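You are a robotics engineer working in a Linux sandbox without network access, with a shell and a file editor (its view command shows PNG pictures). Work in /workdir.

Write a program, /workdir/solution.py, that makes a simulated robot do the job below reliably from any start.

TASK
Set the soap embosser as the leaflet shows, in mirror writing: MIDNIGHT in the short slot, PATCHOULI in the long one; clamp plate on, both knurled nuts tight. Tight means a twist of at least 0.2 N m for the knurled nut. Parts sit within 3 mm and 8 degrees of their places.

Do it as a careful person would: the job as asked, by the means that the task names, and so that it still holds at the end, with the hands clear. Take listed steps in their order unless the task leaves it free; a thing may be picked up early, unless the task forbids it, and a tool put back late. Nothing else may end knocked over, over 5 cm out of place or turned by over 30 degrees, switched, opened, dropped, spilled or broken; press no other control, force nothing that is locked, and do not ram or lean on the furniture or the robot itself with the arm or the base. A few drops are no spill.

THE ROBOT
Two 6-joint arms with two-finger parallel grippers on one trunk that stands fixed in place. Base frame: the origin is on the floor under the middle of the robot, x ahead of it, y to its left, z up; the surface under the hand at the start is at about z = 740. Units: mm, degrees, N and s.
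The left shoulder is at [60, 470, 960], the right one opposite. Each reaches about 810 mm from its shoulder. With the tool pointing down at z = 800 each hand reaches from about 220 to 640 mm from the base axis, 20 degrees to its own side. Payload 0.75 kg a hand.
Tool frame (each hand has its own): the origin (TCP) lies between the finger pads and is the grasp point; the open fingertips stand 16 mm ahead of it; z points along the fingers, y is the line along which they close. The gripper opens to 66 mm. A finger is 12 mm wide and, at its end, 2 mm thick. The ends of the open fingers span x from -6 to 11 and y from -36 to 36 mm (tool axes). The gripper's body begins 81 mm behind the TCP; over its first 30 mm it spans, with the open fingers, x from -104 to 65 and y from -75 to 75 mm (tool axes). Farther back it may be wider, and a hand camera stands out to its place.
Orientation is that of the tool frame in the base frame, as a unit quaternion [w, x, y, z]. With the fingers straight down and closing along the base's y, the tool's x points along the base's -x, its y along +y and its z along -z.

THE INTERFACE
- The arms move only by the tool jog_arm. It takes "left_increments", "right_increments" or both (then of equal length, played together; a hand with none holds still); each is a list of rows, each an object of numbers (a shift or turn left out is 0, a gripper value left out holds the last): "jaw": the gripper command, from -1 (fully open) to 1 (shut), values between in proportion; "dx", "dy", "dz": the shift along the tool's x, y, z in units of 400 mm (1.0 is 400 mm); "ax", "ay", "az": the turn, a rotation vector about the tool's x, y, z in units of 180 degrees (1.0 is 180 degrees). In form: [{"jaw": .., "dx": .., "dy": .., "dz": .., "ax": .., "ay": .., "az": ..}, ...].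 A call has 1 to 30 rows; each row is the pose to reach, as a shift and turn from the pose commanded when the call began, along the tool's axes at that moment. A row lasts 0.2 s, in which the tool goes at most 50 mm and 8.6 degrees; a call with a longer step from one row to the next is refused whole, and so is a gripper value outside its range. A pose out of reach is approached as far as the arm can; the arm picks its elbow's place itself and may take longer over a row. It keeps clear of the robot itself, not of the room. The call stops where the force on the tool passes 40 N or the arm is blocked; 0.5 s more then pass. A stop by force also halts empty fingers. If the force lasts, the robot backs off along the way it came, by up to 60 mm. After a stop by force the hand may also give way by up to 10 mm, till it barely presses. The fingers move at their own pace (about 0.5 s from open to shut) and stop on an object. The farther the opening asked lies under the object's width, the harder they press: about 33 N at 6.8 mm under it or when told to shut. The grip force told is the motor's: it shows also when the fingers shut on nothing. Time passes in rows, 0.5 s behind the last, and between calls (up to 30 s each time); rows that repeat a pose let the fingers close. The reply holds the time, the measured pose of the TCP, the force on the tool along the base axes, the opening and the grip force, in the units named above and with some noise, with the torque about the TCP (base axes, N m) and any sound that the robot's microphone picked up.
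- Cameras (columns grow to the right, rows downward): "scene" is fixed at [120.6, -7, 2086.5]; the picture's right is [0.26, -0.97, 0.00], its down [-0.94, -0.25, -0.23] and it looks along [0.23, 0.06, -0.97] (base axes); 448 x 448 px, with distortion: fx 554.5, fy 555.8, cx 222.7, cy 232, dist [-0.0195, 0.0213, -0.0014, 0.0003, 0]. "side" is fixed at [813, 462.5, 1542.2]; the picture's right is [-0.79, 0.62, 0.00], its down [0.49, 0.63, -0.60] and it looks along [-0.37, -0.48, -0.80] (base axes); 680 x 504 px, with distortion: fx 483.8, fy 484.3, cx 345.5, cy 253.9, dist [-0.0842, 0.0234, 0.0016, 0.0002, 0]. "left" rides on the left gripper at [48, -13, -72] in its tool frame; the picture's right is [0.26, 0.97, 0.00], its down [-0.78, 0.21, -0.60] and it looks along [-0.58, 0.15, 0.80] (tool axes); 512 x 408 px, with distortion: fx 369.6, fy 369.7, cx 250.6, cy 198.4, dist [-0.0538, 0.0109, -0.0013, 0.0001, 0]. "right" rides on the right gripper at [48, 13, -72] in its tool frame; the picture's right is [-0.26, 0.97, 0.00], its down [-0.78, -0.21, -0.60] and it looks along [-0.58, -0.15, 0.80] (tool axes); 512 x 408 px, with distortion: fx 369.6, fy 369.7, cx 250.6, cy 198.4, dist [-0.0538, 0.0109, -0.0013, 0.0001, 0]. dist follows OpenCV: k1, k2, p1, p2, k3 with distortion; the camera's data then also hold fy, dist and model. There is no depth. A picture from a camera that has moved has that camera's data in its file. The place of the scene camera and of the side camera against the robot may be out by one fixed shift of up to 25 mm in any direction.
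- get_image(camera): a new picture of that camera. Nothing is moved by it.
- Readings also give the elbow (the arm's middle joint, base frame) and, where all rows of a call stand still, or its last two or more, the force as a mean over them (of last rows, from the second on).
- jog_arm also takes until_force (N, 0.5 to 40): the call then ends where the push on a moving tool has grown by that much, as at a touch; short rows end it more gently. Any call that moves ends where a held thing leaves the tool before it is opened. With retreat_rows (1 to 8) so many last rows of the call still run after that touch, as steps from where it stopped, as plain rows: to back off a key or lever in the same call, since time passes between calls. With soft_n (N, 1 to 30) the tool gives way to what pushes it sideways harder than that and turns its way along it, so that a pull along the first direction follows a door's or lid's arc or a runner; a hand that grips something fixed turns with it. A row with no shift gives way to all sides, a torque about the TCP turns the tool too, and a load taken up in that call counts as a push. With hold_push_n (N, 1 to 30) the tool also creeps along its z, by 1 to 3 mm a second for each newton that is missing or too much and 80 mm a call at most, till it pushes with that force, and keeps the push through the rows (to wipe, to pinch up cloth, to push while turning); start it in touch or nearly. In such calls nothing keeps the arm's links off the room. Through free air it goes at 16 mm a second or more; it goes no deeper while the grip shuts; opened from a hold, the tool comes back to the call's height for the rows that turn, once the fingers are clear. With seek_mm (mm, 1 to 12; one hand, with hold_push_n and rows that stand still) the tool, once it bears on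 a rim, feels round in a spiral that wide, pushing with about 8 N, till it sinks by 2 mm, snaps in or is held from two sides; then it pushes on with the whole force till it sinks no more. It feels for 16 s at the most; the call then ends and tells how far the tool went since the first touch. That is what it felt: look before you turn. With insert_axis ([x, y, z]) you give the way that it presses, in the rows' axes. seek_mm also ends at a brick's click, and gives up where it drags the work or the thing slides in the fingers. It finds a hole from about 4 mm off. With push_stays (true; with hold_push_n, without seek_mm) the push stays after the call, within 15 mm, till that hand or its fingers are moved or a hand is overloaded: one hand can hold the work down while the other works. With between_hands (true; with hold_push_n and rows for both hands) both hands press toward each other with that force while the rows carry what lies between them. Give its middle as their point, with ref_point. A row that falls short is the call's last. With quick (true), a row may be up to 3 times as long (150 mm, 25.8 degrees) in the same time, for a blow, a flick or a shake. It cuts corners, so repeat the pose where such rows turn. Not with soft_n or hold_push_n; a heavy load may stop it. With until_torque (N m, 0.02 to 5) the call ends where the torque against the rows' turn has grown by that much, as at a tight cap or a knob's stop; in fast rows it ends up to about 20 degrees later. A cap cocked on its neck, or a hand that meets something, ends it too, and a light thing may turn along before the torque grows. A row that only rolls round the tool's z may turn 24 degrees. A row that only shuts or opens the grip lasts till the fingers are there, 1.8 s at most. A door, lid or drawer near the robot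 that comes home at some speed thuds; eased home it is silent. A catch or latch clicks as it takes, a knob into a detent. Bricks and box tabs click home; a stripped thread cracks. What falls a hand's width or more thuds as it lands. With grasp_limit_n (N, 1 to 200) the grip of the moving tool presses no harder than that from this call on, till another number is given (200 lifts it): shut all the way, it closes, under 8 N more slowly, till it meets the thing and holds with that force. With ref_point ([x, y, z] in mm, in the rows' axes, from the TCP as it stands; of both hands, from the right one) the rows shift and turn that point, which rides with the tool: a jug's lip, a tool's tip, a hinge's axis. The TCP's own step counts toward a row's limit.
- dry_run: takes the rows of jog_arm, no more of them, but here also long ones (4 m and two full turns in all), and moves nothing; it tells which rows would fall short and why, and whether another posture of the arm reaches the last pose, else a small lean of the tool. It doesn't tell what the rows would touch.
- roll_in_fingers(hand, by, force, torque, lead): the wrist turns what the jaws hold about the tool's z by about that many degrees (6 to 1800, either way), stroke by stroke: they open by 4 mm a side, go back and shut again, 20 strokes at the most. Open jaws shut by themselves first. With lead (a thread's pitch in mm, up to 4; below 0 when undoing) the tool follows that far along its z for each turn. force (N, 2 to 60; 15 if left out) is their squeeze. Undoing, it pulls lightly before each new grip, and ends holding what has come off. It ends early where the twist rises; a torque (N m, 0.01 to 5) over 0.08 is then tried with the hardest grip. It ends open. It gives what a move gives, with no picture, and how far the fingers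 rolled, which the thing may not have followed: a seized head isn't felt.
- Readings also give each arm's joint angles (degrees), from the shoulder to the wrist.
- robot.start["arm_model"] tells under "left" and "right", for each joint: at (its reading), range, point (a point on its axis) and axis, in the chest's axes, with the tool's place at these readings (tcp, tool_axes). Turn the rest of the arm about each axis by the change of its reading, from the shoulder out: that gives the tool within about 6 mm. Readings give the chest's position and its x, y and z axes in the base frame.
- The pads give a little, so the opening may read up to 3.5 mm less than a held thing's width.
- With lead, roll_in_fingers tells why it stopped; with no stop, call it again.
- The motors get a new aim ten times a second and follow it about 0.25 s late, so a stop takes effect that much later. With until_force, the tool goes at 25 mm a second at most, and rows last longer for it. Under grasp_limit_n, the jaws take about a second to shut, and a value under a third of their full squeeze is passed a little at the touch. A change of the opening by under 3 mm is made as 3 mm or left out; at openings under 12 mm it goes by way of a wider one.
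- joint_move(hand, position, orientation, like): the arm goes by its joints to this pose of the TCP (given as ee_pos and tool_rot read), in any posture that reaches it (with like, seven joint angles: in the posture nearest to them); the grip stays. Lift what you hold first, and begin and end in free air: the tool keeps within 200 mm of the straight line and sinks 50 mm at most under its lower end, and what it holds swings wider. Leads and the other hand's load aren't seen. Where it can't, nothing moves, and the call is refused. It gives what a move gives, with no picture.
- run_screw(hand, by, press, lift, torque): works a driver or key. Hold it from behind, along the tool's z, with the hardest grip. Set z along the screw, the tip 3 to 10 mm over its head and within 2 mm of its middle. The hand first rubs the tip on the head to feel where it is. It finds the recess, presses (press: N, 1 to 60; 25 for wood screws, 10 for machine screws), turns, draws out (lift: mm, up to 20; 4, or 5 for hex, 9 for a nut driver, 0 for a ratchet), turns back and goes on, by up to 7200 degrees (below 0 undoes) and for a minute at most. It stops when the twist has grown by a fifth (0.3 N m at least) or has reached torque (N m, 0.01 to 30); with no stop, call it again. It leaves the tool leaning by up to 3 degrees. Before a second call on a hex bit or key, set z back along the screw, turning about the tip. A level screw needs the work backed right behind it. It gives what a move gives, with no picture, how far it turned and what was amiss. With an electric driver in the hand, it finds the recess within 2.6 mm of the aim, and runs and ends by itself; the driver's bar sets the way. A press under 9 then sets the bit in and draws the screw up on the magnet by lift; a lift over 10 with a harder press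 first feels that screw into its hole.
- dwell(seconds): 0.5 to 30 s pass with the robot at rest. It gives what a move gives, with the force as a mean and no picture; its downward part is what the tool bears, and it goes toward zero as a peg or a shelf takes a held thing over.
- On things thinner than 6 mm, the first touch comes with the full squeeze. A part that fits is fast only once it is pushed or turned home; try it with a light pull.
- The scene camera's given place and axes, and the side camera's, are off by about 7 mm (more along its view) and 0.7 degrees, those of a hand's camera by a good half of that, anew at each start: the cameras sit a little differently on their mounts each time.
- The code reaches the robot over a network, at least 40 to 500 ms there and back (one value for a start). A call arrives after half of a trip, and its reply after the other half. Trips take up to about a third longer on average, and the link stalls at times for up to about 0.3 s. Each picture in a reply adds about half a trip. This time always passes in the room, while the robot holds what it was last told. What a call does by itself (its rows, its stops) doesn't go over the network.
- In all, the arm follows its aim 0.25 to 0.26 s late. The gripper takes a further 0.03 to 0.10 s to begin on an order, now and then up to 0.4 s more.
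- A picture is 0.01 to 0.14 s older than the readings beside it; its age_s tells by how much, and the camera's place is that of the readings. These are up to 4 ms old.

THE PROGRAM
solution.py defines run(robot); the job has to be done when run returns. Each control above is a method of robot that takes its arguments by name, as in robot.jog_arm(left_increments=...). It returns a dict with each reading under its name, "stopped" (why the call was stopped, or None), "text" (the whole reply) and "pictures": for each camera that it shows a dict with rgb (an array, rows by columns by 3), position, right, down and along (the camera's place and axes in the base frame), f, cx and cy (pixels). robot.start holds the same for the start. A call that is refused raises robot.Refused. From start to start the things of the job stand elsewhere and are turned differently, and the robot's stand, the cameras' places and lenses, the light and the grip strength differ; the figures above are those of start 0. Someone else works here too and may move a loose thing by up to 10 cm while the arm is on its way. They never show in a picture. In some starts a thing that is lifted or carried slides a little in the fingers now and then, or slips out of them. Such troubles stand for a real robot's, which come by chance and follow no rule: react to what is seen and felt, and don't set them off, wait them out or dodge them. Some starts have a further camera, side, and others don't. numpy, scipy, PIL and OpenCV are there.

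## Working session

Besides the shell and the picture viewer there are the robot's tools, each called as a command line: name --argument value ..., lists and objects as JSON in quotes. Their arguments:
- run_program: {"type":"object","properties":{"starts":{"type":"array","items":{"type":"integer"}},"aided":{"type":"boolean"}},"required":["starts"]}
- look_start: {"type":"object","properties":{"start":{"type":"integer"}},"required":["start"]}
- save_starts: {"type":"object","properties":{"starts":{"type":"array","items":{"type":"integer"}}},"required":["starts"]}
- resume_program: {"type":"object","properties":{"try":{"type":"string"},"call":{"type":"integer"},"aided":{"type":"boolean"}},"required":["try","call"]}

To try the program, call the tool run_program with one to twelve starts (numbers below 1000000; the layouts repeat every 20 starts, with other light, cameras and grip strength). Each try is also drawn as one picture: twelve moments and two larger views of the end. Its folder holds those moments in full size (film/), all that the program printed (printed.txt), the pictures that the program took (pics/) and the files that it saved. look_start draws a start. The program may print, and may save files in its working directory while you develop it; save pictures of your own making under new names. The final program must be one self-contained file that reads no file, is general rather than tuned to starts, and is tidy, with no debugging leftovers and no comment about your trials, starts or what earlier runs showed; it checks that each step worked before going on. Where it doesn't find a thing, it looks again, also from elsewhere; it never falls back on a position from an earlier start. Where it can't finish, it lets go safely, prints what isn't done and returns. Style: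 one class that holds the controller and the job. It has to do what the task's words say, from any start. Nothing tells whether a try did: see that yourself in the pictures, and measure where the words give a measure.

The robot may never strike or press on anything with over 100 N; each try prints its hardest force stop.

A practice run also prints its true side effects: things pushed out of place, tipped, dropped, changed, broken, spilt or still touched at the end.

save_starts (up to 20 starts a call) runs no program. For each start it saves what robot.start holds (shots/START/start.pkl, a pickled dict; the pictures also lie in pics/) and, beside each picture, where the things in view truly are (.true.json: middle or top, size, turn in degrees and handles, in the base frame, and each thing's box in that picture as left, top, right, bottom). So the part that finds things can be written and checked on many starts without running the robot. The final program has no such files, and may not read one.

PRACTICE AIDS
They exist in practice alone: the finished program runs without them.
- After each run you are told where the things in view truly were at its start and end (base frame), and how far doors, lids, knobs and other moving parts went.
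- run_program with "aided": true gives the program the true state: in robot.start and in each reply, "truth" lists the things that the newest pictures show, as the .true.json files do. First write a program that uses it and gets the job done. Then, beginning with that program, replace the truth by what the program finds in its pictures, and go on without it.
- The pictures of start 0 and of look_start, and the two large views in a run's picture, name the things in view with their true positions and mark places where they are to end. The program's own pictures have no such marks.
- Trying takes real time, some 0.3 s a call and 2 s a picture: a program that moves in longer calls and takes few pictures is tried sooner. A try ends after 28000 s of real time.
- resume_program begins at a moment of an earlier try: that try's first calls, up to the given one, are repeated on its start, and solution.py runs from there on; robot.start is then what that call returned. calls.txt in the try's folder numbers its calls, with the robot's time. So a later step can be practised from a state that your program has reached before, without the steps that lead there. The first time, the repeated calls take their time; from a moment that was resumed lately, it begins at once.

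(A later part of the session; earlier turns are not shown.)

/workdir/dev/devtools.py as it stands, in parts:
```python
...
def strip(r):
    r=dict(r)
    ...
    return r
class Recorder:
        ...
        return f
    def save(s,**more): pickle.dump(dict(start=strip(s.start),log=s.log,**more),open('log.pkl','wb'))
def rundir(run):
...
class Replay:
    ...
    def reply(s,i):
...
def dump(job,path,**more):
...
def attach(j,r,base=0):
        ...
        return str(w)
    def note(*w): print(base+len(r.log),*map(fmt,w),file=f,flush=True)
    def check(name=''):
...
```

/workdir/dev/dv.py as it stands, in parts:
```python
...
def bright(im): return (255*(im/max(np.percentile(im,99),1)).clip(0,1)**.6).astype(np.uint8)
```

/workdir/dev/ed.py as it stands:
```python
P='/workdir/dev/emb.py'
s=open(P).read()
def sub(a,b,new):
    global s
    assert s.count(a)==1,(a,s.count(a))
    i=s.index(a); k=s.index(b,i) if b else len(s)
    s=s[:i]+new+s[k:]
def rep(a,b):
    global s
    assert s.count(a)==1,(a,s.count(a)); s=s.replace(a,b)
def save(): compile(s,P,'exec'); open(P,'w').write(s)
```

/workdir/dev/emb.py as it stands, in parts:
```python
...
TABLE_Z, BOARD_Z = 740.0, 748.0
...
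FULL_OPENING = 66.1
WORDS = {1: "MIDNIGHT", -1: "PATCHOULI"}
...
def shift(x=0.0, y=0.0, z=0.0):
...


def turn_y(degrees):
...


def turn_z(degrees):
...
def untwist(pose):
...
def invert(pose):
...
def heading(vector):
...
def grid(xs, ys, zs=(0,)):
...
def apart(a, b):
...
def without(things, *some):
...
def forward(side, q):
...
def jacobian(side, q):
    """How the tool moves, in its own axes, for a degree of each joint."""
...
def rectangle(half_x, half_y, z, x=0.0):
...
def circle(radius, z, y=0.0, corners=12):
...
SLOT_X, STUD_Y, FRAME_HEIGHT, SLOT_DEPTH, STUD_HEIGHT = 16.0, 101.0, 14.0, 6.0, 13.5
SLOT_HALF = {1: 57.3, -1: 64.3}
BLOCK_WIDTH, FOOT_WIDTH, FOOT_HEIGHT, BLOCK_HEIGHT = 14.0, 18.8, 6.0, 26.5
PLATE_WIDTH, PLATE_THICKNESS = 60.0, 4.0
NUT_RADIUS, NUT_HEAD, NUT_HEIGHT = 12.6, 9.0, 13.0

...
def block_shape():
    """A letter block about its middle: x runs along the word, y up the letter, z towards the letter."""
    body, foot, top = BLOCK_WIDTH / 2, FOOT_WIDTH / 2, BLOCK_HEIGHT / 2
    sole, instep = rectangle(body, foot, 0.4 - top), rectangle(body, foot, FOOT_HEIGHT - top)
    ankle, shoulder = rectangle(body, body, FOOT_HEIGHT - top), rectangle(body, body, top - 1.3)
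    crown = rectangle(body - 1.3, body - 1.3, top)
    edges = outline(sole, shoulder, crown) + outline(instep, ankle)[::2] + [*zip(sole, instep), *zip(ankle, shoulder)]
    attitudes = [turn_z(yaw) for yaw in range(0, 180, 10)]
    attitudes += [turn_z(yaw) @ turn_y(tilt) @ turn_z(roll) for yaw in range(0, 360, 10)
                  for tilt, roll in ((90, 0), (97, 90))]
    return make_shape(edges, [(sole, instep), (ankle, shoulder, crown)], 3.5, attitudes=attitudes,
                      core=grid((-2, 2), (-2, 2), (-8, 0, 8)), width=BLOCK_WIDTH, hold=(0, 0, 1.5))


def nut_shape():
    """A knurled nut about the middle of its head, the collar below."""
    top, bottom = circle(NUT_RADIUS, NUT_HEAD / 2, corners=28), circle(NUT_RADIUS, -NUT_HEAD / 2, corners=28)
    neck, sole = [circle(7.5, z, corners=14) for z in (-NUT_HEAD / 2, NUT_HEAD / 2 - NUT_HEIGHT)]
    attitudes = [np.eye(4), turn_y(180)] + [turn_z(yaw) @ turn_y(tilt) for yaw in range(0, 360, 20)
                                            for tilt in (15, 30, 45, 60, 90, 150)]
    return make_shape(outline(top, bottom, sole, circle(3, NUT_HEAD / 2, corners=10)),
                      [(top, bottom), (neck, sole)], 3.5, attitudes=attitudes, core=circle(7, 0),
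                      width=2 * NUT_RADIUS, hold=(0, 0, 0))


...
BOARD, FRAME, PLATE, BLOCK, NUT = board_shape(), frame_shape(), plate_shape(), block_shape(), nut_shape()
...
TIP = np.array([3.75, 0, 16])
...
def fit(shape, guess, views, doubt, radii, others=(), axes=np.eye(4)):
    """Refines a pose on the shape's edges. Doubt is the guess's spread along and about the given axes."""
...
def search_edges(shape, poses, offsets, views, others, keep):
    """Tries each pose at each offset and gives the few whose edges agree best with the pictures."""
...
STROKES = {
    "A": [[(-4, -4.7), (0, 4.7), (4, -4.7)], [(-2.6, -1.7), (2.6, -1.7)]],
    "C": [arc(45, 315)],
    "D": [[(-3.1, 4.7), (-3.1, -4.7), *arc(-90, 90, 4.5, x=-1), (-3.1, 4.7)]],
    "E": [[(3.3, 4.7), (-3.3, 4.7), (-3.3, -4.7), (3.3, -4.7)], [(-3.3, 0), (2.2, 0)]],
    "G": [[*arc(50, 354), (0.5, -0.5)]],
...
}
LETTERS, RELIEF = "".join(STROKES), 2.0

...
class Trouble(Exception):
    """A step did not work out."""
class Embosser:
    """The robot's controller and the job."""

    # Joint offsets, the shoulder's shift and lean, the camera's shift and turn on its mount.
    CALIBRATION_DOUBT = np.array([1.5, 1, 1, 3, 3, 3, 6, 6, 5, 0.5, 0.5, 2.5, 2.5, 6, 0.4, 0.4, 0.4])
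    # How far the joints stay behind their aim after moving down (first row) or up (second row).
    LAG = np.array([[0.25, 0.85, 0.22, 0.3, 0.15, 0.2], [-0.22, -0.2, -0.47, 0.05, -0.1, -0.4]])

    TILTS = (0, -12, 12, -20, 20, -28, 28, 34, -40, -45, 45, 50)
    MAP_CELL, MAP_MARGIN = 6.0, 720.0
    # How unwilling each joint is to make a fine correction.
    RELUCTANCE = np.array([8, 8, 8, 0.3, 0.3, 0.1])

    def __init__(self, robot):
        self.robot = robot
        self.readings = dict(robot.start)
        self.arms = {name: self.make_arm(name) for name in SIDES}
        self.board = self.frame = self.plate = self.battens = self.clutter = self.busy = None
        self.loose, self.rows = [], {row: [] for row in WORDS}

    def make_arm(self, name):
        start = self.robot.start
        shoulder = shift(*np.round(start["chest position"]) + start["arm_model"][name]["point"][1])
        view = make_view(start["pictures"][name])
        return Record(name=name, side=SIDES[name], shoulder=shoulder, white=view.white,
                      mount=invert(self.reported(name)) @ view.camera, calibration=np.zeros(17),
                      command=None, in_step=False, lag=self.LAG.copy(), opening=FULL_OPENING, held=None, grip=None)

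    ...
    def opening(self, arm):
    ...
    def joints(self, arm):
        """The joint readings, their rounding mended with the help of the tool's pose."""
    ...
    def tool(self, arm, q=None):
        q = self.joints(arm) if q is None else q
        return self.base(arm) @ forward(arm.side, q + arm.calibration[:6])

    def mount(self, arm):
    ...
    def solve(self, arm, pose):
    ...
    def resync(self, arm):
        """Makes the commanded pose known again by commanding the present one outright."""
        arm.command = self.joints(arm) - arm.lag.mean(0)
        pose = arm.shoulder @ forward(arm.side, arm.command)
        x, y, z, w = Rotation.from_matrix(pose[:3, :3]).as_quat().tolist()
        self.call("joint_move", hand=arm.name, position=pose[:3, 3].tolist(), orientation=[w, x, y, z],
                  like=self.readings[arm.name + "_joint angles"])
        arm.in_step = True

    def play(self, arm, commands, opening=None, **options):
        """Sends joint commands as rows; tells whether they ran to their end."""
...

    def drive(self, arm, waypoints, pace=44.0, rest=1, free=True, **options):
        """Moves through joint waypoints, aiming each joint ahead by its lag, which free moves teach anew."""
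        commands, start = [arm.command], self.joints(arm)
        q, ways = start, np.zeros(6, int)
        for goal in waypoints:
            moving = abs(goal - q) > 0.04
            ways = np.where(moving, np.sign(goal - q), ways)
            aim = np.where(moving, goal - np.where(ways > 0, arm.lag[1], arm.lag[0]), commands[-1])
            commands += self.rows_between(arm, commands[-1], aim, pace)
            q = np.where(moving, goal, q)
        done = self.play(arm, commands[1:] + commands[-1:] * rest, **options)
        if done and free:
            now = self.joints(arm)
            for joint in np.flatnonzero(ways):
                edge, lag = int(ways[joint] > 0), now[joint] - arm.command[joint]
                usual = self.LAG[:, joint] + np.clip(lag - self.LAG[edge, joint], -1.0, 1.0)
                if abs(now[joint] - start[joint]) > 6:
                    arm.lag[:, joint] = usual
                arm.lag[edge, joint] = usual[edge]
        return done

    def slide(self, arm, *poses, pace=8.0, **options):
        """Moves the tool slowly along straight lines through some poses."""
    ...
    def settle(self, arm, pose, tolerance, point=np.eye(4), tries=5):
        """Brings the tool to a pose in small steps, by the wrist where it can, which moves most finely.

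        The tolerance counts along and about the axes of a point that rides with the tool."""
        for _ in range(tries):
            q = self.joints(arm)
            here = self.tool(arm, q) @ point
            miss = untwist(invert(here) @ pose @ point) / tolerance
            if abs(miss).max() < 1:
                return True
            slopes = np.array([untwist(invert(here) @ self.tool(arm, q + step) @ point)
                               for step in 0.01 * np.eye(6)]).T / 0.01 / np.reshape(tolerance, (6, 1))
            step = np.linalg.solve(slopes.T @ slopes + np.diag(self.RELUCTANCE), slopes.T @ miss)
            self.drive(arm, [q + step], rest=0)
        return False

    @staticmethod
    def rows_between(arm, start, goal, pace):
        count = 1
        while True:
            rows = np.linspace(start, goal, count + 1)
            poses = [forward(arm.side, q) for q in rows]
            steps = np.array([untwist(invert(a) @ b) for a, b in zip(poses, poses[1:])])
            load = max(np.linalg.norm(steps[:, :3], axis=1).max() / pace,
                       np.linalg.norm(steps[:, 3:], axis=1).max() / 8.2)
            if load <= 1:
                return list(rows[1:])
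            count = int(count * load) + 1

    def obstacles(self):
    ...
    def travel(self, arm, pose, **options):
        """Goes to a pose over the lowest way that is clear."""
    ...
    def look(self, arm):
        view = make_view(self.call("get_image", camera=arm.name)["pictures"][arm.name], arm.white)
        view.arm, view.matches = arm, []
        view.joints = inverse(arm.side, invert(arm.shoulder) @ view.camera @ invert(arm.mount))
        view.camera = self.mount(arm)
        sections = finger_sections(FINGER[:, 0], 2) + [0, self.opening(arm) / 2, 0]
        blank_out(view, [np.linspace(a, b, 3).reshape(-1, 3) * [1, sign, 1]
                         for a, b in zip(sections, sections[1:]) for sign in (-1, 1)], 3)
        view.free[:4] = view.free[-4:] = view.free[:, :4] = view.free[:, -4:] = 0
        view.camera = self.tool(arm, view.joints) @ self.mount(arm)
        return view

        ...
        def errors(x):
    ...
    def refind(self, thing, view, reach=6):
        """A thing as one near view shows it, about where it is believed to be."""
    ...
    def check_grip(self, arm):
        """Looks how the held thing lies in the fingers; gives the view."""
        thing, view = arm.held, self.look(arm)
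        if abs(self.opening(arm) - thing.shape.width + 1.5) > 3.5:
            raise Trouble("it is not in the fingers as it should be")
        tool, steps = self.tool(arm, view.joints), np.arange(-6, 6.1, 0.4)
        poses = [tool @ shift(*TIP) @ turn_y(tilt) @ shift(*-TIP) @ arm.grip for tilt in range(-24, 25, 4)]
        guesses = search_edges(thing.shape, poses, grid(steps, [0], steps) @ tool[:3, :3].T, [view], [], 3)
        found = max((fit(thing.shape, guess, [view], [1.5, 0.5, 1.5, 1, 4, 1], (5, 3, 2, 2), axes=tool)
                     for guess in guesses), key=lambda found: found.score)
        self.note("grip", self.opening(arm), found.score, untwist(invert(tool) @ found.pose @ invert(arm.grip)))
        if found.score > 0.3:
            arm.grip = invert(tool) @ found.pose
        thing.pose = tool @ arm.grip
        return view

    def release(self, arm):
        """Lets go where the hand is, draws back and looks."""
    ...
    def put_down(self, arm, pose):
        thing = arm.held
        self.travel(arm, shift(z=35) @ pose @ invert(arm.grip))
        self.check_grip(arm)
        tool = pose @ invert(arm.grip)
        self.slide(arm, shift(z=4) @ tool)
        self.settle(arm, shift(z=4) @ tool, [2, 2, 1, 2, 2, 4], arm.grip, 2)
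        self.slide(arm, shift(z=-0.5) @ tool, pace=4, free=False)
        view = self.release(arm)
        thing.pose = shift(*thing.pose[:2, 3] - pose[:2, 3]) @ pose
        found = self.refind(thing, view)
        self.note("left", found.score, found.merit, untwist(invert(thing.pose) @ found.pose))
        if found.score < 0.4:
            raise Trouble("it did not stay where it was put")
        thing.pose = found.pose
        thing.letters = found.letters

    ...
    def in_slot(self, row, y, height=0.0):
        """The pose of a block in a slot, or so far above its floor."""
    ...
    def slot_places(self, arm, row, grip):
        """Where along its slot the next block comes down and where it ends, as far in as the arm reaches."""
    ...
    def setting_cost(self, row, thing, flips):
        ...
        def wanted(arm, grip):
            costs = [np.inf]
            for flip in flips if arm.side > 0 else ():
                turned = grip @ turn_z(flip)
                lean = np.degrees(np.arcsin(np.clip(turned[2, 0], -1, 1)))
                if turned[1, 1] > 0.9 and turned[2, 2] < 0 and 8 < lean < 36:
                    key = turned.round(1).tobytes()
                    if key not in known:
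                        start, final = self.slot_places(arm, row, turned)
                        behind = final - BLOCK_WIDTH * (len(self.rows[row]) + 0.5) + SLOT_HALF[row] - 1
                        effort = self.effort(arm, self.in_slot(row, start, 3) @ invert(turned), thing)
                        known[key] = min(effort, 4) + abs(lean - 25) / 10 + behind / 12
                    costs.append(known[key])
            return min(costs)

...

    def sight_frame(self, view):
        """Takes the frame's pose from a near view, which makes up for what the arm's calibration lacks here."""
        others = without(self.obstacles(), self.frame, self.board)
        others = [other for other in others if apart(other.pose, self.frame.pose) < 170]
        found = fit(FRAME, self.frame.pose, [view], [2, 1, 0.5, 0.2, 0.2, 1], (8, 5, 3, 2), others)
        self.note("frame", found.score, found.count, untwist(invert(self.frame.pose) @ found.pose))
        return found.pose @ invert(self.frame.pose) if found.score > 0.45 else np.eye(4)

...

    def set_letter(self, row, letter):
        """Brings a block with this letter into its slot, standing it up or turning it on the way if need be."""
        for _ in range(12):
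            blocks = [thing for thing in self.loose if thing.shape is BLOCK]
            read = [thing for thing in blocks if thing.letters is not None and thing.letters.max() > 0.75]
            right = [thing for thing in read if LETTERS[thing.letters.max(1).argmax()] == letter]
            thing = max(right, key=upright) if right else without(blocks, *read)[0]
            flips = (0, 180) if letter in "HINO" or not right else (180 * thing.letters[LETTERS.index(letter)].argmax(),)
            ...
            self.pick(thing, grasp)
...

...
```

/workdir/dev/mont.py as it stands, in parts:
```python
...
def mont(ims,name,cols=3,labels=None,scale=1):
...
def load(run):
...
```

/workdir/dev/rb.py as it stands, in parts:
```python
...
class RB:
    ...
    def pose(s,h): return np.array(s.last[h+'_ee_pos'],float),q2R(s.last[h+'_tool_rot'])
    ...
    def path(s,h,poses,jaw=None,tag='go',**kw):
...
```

```bash
cd /workdir; export OMP_NUM_THREADS=1; cat > e.py <<'E'
import sys; sys.path.insert(0,'dev')
from ed import *
rep("14.0, 18.8, 6.0, 26.5","14.0, 19.0, 5.8, 27.0")
rep("12.6, 9.0, 13.0","12.5, 8.8, 11.9")
rep("rectangle(body, foot, 0.4 - top)","rectangle(body, foot, -top)")
rep("rectangle(body, body, top - 1.3)","rectangle(body, body, top - 2.2)")
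rep("rectangle(body - 1.3, body - 1.3, top)","rectangle(body - 0.8, body - 0.8, top)")
rep("circle(7.5, z, corners=14)","circle(7.9, z, corners=14)")
rep("circle(3, NUT_HEAD / 2, corners=10)","circle(3.3, NUT_HEAD / 2, corners=10)")
rep('"".join(STROKES), 2.0','"".join(STROKES), 1.5')
rep("[0, self.opening(arm) / 2, 0]\n        blank_out","[0, self.opening(arm) / 2 + 0.6 * bool(arm.held), 0]\n        blank_out")
rep("for sign in (-1, 1)], 3)","for sign in (-1, 1)], 2)")
sub("    # How far the joints stay behind","    TILTS =",'''    # A joint sticks within a band about its aim. The band's middle, then its half width: each as a
    # constant and as so much for 100 mm of the hand's lever on that joint.
    BAND = np.array([[0, 0, 0, 0, 0.1, 0], [0, 0.26, 0.14, 0.5, 0.4, 0],
                     [0.22, 0.1, 0.15, 0.2, 0.15, 0.28], [0, 0.135, 0.1, 0, 0, 0]])
''')
rep("lag=self.LAG.copy(), opening=FULL_OPENING, held=None, grip=None)","opening=FULL_OPENING, held=None, grip=None,\n                      band=np.zeros(12), band_doubt=np.diag(np.repeat([0.2, 0.07], 6) ** 2))")
rep("        arm.command = self.joints(arm) - arm.lag.mean(0)\n","        q = self.joints(arm)\n        arm.command = q - self.lag(arm, q, 0)\n")
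sub("    def drive(","    @staticmethod\n    def rows_between",'''    def lag(self, arm, q, ways):
        """How far each joint stays off its aim while it moves in this way: up (1), down (-1) or not at all (0)."""
        slopes = jacobian(arm.side, q)
        levers = -(np.degrees(slopes[:3].T) + np.cross(slopes[3:].T, [0, 0, -110])) @ forward(arm.side, q)[2, :3] / 100
        middle = self.BAND[0] + self.BAND[1] * levers + arm.band[:6]
        return middle - ways * (self.BAND[2] + self.BAND[3] * abs(levers) + arm.band[6:])

    def learn_lag(self, arm, ways):
        """Corrects the joints' bands by where a slow, free move has ended: one step of a Kalman filter."""
        q, moved = self.joints(arm), ways != 0
        scatter = np.linalg.solve(jacobian(arm.side, q), np.diag(np.repeat([0.35, 0.2], 3)))[moved]
        slopes = np.c_[np.eye(6), -np.diag(ways)][moved]
        spread = slopes @ arm.band_doubt @ slopes.T + scatter @ scatter.T + 0.05 ** 2 * np.eye(moved.sum())
        gain = arm.band_doubt @ slopes.T @ np.linalg.inv(spread)
        arm.band = (arm.band + gain @ (q - arm.command - self.lag(arm, q, ways))[moved]).clip(-0.6, 0.6)
        arm.band_doubt -= gain @ slopes @ arm.band_doubt

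    def drive(self, arm, waypoints, pace=44.0, free=True, **options):
        """Moves through joint waypoints, so many mm a row, aiming each joint ahead by its lag."""
        commands, q, ways = [arm.command], self.joints(arm), np.zeros(6)
        change = min(0.15, 0.03 + 0.01 * abs(waypoints[-1] - q).max())
        arm.band_doubt += np.diag(np.repeat([change, change / 5], 6) ** 2)
        for goal in waypoints:
            moving = abs(goal - q) > 0.03
            ways, goal = np.where(moving, np.sign(goal - q), ways), np.where(moving, goal, q)
            rows = self.rows_between(arm, q, goal, pace, min(8.0, pace / 2.5))
            lags = np.linspace(self.lag(arm, q, ways), self.lag(arm, goal, ways), len(rows) + 1)[1:]
            for row, lag in zip(rows, lags):
                commands += self.rows_between(arm, commands[-1], row - lag, 49, 8.5)
            q = goal
        done = self.play(arm, commands[1:] + commands[-1:], **options)
        if done and free and pace < 20 and moving.any():
            self.learn_lag(arm, ways * moving)
        return done

''')
rep("def rows_between(arm, start, goal, pace):","def rows_between(arm, start, goal, pace, turn):")
rep("axis=1).max() / 8.2)","axis=1).max() / turn)")
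rep("self.drive(arm, [q + step], rest=0)","self.drive(arm, [q + step], 8)")
rep("RELUCTANCE = np.array([8, 8, 8, 0.3, 0.3, 0.1])","RELUCTANCE = np.array([6, 6, 3, 1.5, 1.5, 0.3])")
rep("        for _ in range(tries):\n            q = self.joints(arm)","        for tried in range(tries + 1):\n            q = self.joints(arm)")
rep("            if abs(miss).max() < 1:\n                return True\n","            if abs(miss).max() < 1 or tried == tries:\n                return abs(miss).max() < 1\n")
rep("            self.drive(arm, [q + step], 8)\n        return False\n","            self.drive(arm, [q + step], 8)\n")
sub("        tool, steps = self.tool(arm, view.joints), np.arange(-6","        thing.pose = tool @ arm.grip\n        return view",'''        tool, steps = self.tool(arm, view.joints), np.arange(-7, 7.1, 0.4)
        found = fit(thing.shape, tool @ arm.grip, [view], [1, 0.4, 1, 0.5, 2, 0.5], (7, 5, 3, 2), axes=tool)
        self.note("grip", self.opening(arm), found.score, found.count, untwist(invert(tool) @ found.pose @ invert(arm.grip) @ shift(*TIP)) - [*TIP, 0, 0, 0])
        if found.score < 0.6:
            poses = [tool @ shift(*TIP) @ turn_y(tilt) @ shift(*-TIP) @ arm.grip for tilt in range(-32, 33, 4)]
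            guesses = search_edges(thing.shape, poses, grid(steps, [0], steps) @ tool[:3, :3].T, [view], [], 4)
            slid = max((fit(thing.shape, guess, [view], [1.5, 0.4, 1.5, 0.5, 4, 0.5], (5, 3, 2, 2), axes=tool)
                        for guess in guesses), key=lambda found: found.score)
            self.note("slid", slid.score, untwist(invert(tool) @ slid.pose @ invert(arm.grip) @ shift(*TIP)) - [*TIP, 0, 0, 0])
            if slid.score > found.score + 0.15:
                found = slid
        if found.score > 0.3:
            arm.grip = invert(tool) @ found.pose
''')
rep("behind / 12","behind / 5")
sub("    def sight_frame(","    def set_letter(",'''    def sight_frame(self, views, doubt=(2, 1.5, 0.8, 0.2, 0.3, 1)):
        """Follows the frame, which may slide, in near views; that also makes up for the arm's own errors."""
        others = [other for other in without(self.obstacles(), self.frame, self.board)
                  if apart(other.pose, self.frame.pose) < 170]
        flat = shift(*self.frame.pose[:2, 3], BOARD_Z + FRAME_HEIGHT) @ turn_z(heading(self.frame.pose[:, 0]))
        found = fit(FRAME, flat, views, doubt, (8, 5, 3, 2), others)
        self.note("frame", found.score, found.count, untwist(invert(self.frame.pose) @ found.pose), found.spread)
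        if found.score < 0.5:
            raise Trouble("the frame is not where it was")
        for block in self.rows[1] + self.rows[-1]:
            block.pose = found.pose @ invert(self.frame.pose) @ block.pose
        self.frame.pose = found.pose

    def insert(self, arm, row):
        """Lowers the held block into a slot behind the last one and pushes the row together."""
        thing = arm.held
        if arm.grip[1, 1] < 0:
            arm.grip = arm.grip @ turn_z(180)
        start, final = self.slot_places(arm, row, arm.grip)
        self.travel(arm, self.in_slot(row, start, 34) @ invert(arm.grip))
        self.sight_frame([self.check_grip(arm)])
        down = min(start, SLOT_HALF[row] - 1.6 - BLOCK_WIDTH / 2)
        sole = arm.grip @ shift(z=-BLOCK_HEIGHT / 2)

        def tool(y, height, aside=0.0):
            return self.in_slot(row, y, height) @ shift(y=aside) @ invert(arm.grip)

        def where():
            return untwist(invert(self.in_slot(row, 0, -BLOCK_HEIGHT / 2)) @ self.tool(arm) @ sole)

        def move(y, height, aside, **options):
            x, v, z = where()[:3]
            way = self.in_slot(row, 0)[:3, :3] @ [-y - x, 0 if aside is None else aside - v, height - z]
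            self.slide(arm, shift(*way) @ self.tool(arm), pace=3, **options)

        self.slide(arm, tool(start, 30))
        self.settle(arm, tool(start, 30), [1.2, 1.2, 4, 2, 2, 1.5], sole, 2)
        for aside in (0, 0, 1, -1, 2, -2):
            self.slide(arm, tool(start, 9.5, aside))
            self.note("near", where())
            self.settle(arm, tool(start, 9.5, aside), [1, 0.45, 1.2, 1.5, 1.5, 1.2], sole)
            self.note("over", start, final, where())
            if down < start - 1:
                move(down, 9, aside, free=False)
                self.note("beside", where())
            move(down, 0.5, None, free=False)
            self.note("down", where())
            if where()[2] < 3.5:
                break
            self.slide(arm, tool(start, 16))
        else:
            raise Trouble("it did not go into its slot")
        if -where()[0] > final - 0.3:
            move(final - 1, 0.5, 0, free=False)
        self.note("pushed", where())
        self.loose = without(self.loose, thing)
        self.rows[row].append(thing)
        view = self.release(arm)
        for behind, block in enumerate(self.rows[row][::-1]):
            block.pose = self.in_slot(row, final - behind * BLOCK_WIDTH)
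        self.sight_frame([view])
        found = self.refind(thing, view)
        self.note("set", found.score, untwist(invert(thing.pose) @ found.pose))

''')
rep("        found = self.refind(thing, view)\n        self.note(\"left\"","        found = self.refind(thing, view)\n        self.note(\"left\"")
save()
E
python3 e.py; python3 - <<'E'
s=open('/workdir/dev/devtools.py').read()
s=s.replace("    def note(*w):","    r.base=base\n    def note(*w):").replace("pickle.dump(dict(start=strip(s.start),log=s.log,**more)","pickle.dump(dict(start=strip(s.start),log=s.log,base=s.__dict__.get('base',0),**more)")
open('/workdir/dev/devtools.py','w').write(s)
E
cat > solution.py <<'E'
import sys; sys.path.insert(0,'/workdir/dev')
import emb, devtools, pickle, traceback
from emb import *
def run(robot):
    r=devtools.Recorder(robot); j=Embosser(r); devtools.attach(j,r)
    try:
        j.start()
        for row,word in WORDS.items():
          for L in word:
            j.check(L); j.set_letter(row,L)
        j.check('end')
    except Exception: traceback.print_exc(file=sys.stdout,limit=-2)
    r.save()
E
```

```text
Traceback (most recent call last):
  File "/workdir/e.py", line 58, in <module>
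    rep("self.drive(arm, [q + step], rest=0)","self.drive(arm, [q + step], 8)")
    ~~~^^^^^^^^^^^^^^^^^^^^^^^^^^^^^^^^^^^^^^^^^^^^^^^^^^^^^^^^^^^^^^^^^^^^^^^^
  File "/workdir/dev/ed.py", line 10, in rep
    assert s.count(a)==1,(a,s.count(a)); s=s.replace(a,b)
           ^^^^^^^^^^^^^
AssertionError: ('self.drive(arm, [q + step], rest=0)', 0)
```

run_program --starts '[1,3]'

```text
start 1: the program ran to its end; ended at 281 s after 143 calls; force stops 0; side effects: st i1 is still touched; st m0 is still touched; st i1 does not stay where it was left; picture: runs/009_start1/film.png
truly, at the start (base frame, mm): clamp plate middle [392.0, 106.0, 762.0], turned -90.0 degrees; letter m block middle [370.0, -79.0, 762.0], turned 105.0 degrees; letter i block middle [315.0, 70.0, 747.0], turned -85.0 degrees; letter d block middle [448.0, 173.0, 762.0], turned -4.0 degrees; letter n block middle [528.0, -39.0, 762.0], turned 30.0 degrees; letter i block middle [393.0, 305.0, 762.0], turned 145.0 degrees; letter g block middle [432.0, 274.0, 762.0], turned -67.0 degrees; letter h block middle [567.0, -5.0, 762.0], turned -109.0 degrees; letter t block middle [382.0, -45.0, 762.0], turned -180.0 degrees; letter p block middle [558.0, 95.0, 762.0], turned -90.0 degrees; letter a block middle [475.0, 259.0, 762.0], turned 153.0 degrees; letter t block middle [402.0, -194.0, 754.0], turned 20.0 degrees; letter c block middle [346.0, 354.0, 762.0], turned -145.0 degrees; letter h block middle [592.0, 220.0, 754.0], turned -39.0 degrees; letter o block middle [337.0, -11.0, 762.0], turned -139.0 degrees; letter u block middle [337.0, -151.0, 762.0], turned -116.0 degrees
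truly, at the end (base frame, mm): clamp plate middle [392.0, 106.0, 762.0], turned -90.0 degrees; letter m block middle [518.0, 56.0, 771.0], turned -90.0 degrees; letter i block middle [315.0, 70.0, 747.0], turned -85.0 degrees; letter d block middle [448.0, 173.0, 762.0], turned -5.0 degrees; letter n block middle [528.0, -39.0, 762.0], turned 30.0 degrees; letter i block middle [519.0, 72.0, 774.0], turned 89.0 degrees; letter g block middle [432.0, 274.0, 762.0], turned -67.0 degrees; letter h block middle [567.0, -5.0, 762.0], turned -109.0 degrees; letter t block middle [382.0, -45.0, 762.0], turned 180.0 degrees; letter p block middle [558.0, 95.0, 762.0], turned -90.0 degrees; letter a block middle [475.0, 259.0, 762.0], turned 153.0 degrees; letter t block middle [402.0, -194.0, 754.0], turned 20.0 degrees; letter c block middle [346.0, 354.0, 762.0], turned -146.0 degrees; letter h block middle [592.0, 220.0, 754.0], turned -39.0 degrees; letter o block middle [337.0, -11.0, 762.0], turned -139.0 degrees; letter u block middle [337.0, -151.0, 762.0], turned -116.0 degrees
Traceback (most recent call last):
  File "/workdir/dev/emb.py", line 1283, in set_letter
    return self.insert(grasp.arm, row)
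           ~~~~~~~~~~~^^^^^^^^^^^^^^^^
  File "/workdir/dev/emb.py", line 1261, in insert
    raise Trouble("it did not go into its slot")
emb.Trouble: it did not go into its slot

start 3: the program ran to its end; ended at 218 s after 95 calls; force stops 0; side effects: none; picture: runs/009_start3/film.png
truly, at the start (base frame, mm): clamp plate middle [392.0, 106.0, 762.0], turned -90.0 degrees; letter m block middle [363.0, -112.0, 762.0], turned -148.0 degrees; letter i block middle [318.0, 41.0, 754.0], turned 67.0 degrees; letter d block middle [537.0, 304.0, 762.0], turned -27.0 degrees; letter n block middle [394.0, -167.0, 762.0], turned -179.0 degrees; letter i block middle [302.0, 368.0, 747.0], turned 81.0 degrees; letter g block middle [363.0, 363.0, 762.0], turned -173.0 degrees; letter h block middle [570.0, 80.0, 762.0], turned -165.0 degrees; letter t block middle [488.0, -151.0, 762.0], turned -122.0 degrees; letter p block middle [508.0, -70.0, 762.0], turned -107.0 degrees; letter a block middle [533.0, 341.0, 762.0], turned 26.0 degrees; letter t block middle [534.0, -108.0, 762.0], turned 3.0 degrees; letter c block middle [605.0, 180.0, 748.0], turned 169.0 degrees; letter h block middle [299.0, 224.0, 747.0], turned 11.0 degrees; letter o block middle [445.0, 76.0, 762.0], turned -167.0 degrees; letter u block middle [606.0, -75.0, 747.0], turned 43.0 degrees
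truly, at the end (base frame, mm): clamp plate middle [392.0, 106.0, 762.0], turned -90.0 degrees; letter m block middle [367.0, -121.0, 755.0], turned 127.0 degrees; letter i block middle [318.0, 41.0, 754.0], turned 67.0 degrees; letter d block middle [537.0, 304.0, 762.0], turned -27.0 degrees; letter i block middle [302.0, 368.0, 747.0], turned 81.0 degrees; letter g block middle [363.0, 363.0, 762.0], turned -173.0 degrees; letter h block middle [570.0, 80.0, 762.0], turned -165.0 degrees; letter t block middle [488.0, -151.0, 762.0], turned -122.0 degrees; letter p block middle [508.0, -70.0, 762.0], turned -107.0 degrees; letter a block middle [533.0, 341.0, 762.0], turned 26.0 degrees; letter t block middle [534.0, -108.0, 762.0], turned 3.0 degrees; letter c block middle [605.0, 180.0, 748.0], turned 169.0 degrees; letter h block middle [299.0, 224.0, 747.0], turned 11.0 degrees; letter o block middle [445.0, 76.0, 762.0], turned -167.0 degrees; letter u block middle [606.0, -75.0, 747.0], turned 43.0 degrees; letter l block middle [374.0, -42.0, 762.0], turned -128.0 degrees
Traceback (most recent call last):
  File "/workdir/dev/emb.py", line 1284, in set_letter
    self.put_down(grasp.arm, grasp.stop)
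    ~~~~~~~~~~~~~^^^^^^^^^^^^^^^^^^^^^^^
  File "/workdir/dev/emb.py", line 1185, in put_down
    raise Trouble("it did not stay where it was put")
emb.Trouble: it did not stay where it was put
```

```bash
cd /workdir; export OMP_NUM_THREADS=1; sed -i 's|sub("    def drive(","    @staticmethod\\n    def rows_between",|sub("    def drive(","    def slide(",|' e.py; python3 e.py && echo ok; cat runs/009_start3/notes.txt; cat >> dev/dv.py <<'E'
def pics(run,calls,cols=3,scale=.8,box=None):
    r=Replay(run); b=r.data.get('base',0); idx=[i for i in r.num if i+1+b in calls] if not isinstance(calls,int) else list(r.num)[calls:]
    ims=[bright(np.ascontiguousarray(list(r.reply(i)['pictures'].values())[0]['rgb'][::-1,::-1,::-1])) for i in idx]
    if box: ims=[im[box[1]:box[3],box[0]:box[2]] for im in ims]
    mont(ims,'/workdir/v/a.png',cols,[i+1+b for i in idx],scale)
def calls(run,lo,hi):
    d=pickle.load(open(rundir(run)+'/log.pkl','rb')); b=d.get('base',0)
    for i,l in enumerate(d['log']):
        if lo<=i+1+b<=hi and l['name']!='get_image':
            r=l['reply']; n='left' if 'left_increments' in l['kw'] or l['kw'].get('hand')=='left' else 'right'
            print(i+1+b,'/'.join(l['why'][-3:]),r['t'],n[0],r[n+'_ee_pos'],r[n+'_opening'],r[n+'_grasp_force'],r[n+'_contact_force'],r['stopped'] or '',*[x for x in r['text'].split('\n') if not x.startswith(('left','right','chest','t:'))])
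E
python3 -c "
import sys; sys.path.insert(0,'dev')
from dv import *
calls('009_start3',80,95); pics('009_start3',-4,4,.62)"
```

```text
ok
78 CHECK M
78 plan M True True right 0 4.23 True
80 look 0.69 0.69 [0.3 -0.0 0.1 0.1 -0.2 0.5]
84 at [0.4 0.6 -0.4 -0.2 -0.1 -0.1]
87 grip 13.00 0.73 [-7.7 0.2 1.5 -0.1 19.6 0.0]
89 grip 13.00 0.57 [-3.8 0.2 0.4 0.2 5.8 -0.1]
95 left 0.23 -0.03 [-7.0 -0.8 -0.1 0.1 -0.2 -18.6]
81 slide/drive/play 194.9 r [367.5, -109.5, 795.9] 22.3 0.3 [-0.4, 0.3, 1.6] 
82 settle/drive/play 195.9 r [367.3, -108.5, 795.0] 22.3 0.2 [-0.1, 0.0, 0.8] 
83 slide/drive/play 197.8 r [368.4, -107.2, 777.3] 22.3 0.1 [0.6, 0.0, 1.5] 
84 settle/drive/play 198.8 r [365.7, -107.4, 776.7] 22.3 0.1 [0.8, 0.7, 1.1] 
85 pick/set_jaws/play 200.2 r [365.2, -107.4, 776.5] 13.0 32.6 [0.4, 0.9, 5.2] 
86 slide/drive/play 202.2 r [366.0, -110.8, 816.9] 13.0 32.7 [-0.2, -1.2, -3.7] 
88 travel/drive/play 207.4 r [360.3, -104.8, 809.0] 13.0 32.8 [-0.3, 0.8, 2.2] 
90 slide/drive/play 210.1 r [362.5, -107.3, 776.9] 13.0 33.1 [-0.6, -1.0, 5.7] 
91 slide/drive/play 211.6 r [362.8, -107.1, 776.7] 13.0 33.1 [-1.2, -3.4, 13.5] 
92 release/set_jaws/play 213.2 r [362.3, -106.8, 777.1] 20.9 0.2 [-0.9, 0.0, 0.1] 
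93 slide/drive/play 216.0 r [367.2, -114.9, 813.9] 20.9 0.0 [0.1, 0.4, -2.9] 
94 release/set_jaws/play 217.4 r [367.9, -114.6, 814.8] 65.9 0.1 [-0.2, 0.7, -3.2] 
```

View /workdir/v/a.png

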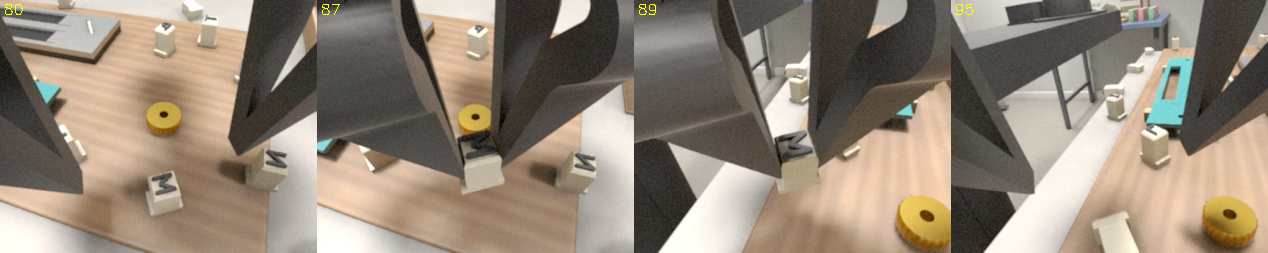

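run_program --starts '[1,3]'

```text
start 1: the program ran to its end; ended at 1091 s after 656 calls; force stops 0; side effects: none; picture: runs/010_start1/film.png
truly, at the start (base frame, mm): clamp plate middle [392.0, 106.0, 762.0], turned -90.0 degrees; letter m block middle [370.0, -79.0, 762.0], turned 105.0 degrees; letter i block middle [315.0, 70.0, 747.0], turned -85.0 degrees; letter d block middle [448.0, 173.0, 762.0], turned -4.0 degrees; letter n block middle [528.0, -39.0, 762.0], turned 30.0 degrees; letter i block middle [393.0, 305.0, 762.0], turned 145.0 degrees; letter g block middle [432.0, 274.0, 762.0], turned -67.0 degrees; letter h block middle [567.0, -5.0, 762.0], turned -109.0 degrees; letter t block middle [382.0, -45.0, 762.0], turned -180.0 degrees; letter p block middle [558.0, 95.0, 762.0], turned -90.0 degrees; letter a block middle [475.0, 259.0, 762.0], turned 153.0 degrees; letter t block middle [402.0, -194.0, 754.0], turned 20.0 degrees; letter c block middle [346.0, 354.0, 762.0], turned -145.0 degrees; letter h block middle [592.0, 220.0, 754.0], turned -39.0 degrees; letter o block middle [337.0, -11.0, 762.0], turned -139.0 degrees; letter u block middle [337.0, -151.0, 762.0], turned -116.0 degrees
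truly, at the end (base frame, mm): clamp plate middle [392.0, 106.0, 762.0], turned -90.0 degrees; letter m block middle [521.0, 53.0, 770.0], turned -90.0 degrees; letter i block middle [357.0, -55.0, 762.0], turned -101.0 degrees; letter d block middle [521.0, 81.0, 770.0], turned -90.0 degrees; letter n block middle [520.0, 95.0, 770.0], turned 90.0 degrees; letter i block middle [520.0, 67.0, 770.0], turned 90.0 degrees; letter g block middle [520.0, 122.0, 770.0], turned -90.0 degrees; letter h block middle [489.0, 102.0, 770.0], turned 90.0 degrees; letter t block middle [488.0, 74.0, 770.0], turned -90.0 degrees; letter p block middle [488.0, 47.0, 770.0], turned -90.0 degrees; letter a block middle [488.0, 60.0, 770.0], turned -90.0 degrees; letter t block middle [519.0, 160.0, 769.0], turned -90.0 degrees; letter c block middle [488.0, 88.0, 770.0], turned -90.0 degrees; letter h block middle [521.0, 136.0, 770.0], turned -90.0 degrees; letter o block middle [489.0, 116.0, 770.0], turned -90.0 degrees; letter u block middle [489.0, 131.0, 770.0], turned -90.0 degrees
Traceback (most recent call last):
  File "solution.py", line 10, in run
    j.check(L); j.set_letter(row,L)
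                ~~~~~~~~~~~~^^^^^^^
  File "/workdir/dev/emb.py", line 1319, in set_letter
    thing = max(right, key=upright) if right else without(blocks, *read)[0]
                                                  ~~~~~~~~~~~~~~~~~~~~~~^^^
IndexError: list index out of range

start 3: the program ran to its end; ended at 366 s after 139 calls; force stops 0; side effects: none; picture: runs/010_start3/film.png
truly, at the start (base frame, mm): clamp plate middle [392.0, 106.0, 762.0], turned -90.0 degrees; letter m block middle [363.0, -112.0, 762.0], turned -148.0 degrees; letter i block middle [318.0, 41.0, 754.0], turned 67.0 degrees; letter d block middle [537.0, 304.0, 762.0], turned -27.0 degrees; letter n block middle [394.0, -167.0, 762.0], turned -179.0 degrees; letter i block middle [302.0, 368.0, 747.0], turned 81.0 degrees; letter g block middle [363.0, 363.0, 762.0], turned -173.0 degrees; letter h block middle [570.0, 80.0, 762.0], turned -165.0 degrees; letter t block middle [488.0, -151.0, 762.0], turned -122.0 degrees; letter p block middle [508.0, -70.0, 762.0], turned -107.0 degrees; letter a block middle [533.0, 341.0, 762.0], turned 26.0 degrees; letter t block middle [534.0, -108.0, 762.0], turned 3.0 degrees; letter c block middle [605.0, 180.0, 748.0], turned 169.0 degrees; letter h block middle [299.0, 224.0, 747.0], turned 11.0 degrees; letter o block middle [445.0, 76.0, 762.0], turned -167.0 degrees; letter u block middle [606.0, -75.0, 747.0], turned 43.0 degrees
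truly, at the end (base frame, mm): clamp plate middle [392.0, 106.0, 762.0], turned -90.0 degrees; letter m block middle [363.0, -114.0, 762.0], turned -148.0 degrees; letter i block middle [318.0, 41.0, 754.0], turned 67.0 degrees; letter d block middle [537.0, 304.0, 762.0], turned -27.0 degrees; letter n block middle [394.0, -167.0, 762.0], turned -179.0 degrees; letter i block middle [373.0, -87.0, 755.0], turned 6.0 degrees; letter g block middle [363.0, 363.0, 762.0], turned -173.0 degrees; letter h block middle [570.0, 80.0, 762.0], turned -165.0 degrees; letter t block middle [488.0, -151.0, 762.0], turned -121.0 degrees; letter p block middle [508.0, -70.0, 762.0], turned -107.0 degrees; letter a block middle [533.0, 341.0, 762.0], turned 27.0 degrees; letter t block middle [534.0, -108.0, 762.0], turned 3.0 degrees; letter c block middle [605.0, 180.0, 748.0], turned 169.0 degrees; letter h block middle [299.0, 224.0, 747.0], turned 11.0 degrees; letter o block middle [445.0, 76.0, 762.0], turned -167.0 degrees; letter u block middle [606.0, -75.0, 747.0], turned 43.0 degrees
Traceback (most recent call last):
  File "/workdir/dev/emb.py", line 1326, in set_letter
    self.put_down(grasp.arm, grasp.stop)
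    ~~~~~~~~~~~~~^^^^^^^^^^^^^^^^^^^^^^^
  File "/workdir/dev/emb.py", line 1206, in put_down
    raise Trouble("it did not stay where it was put")
emb.Trouble: it did not stay where it was put
```

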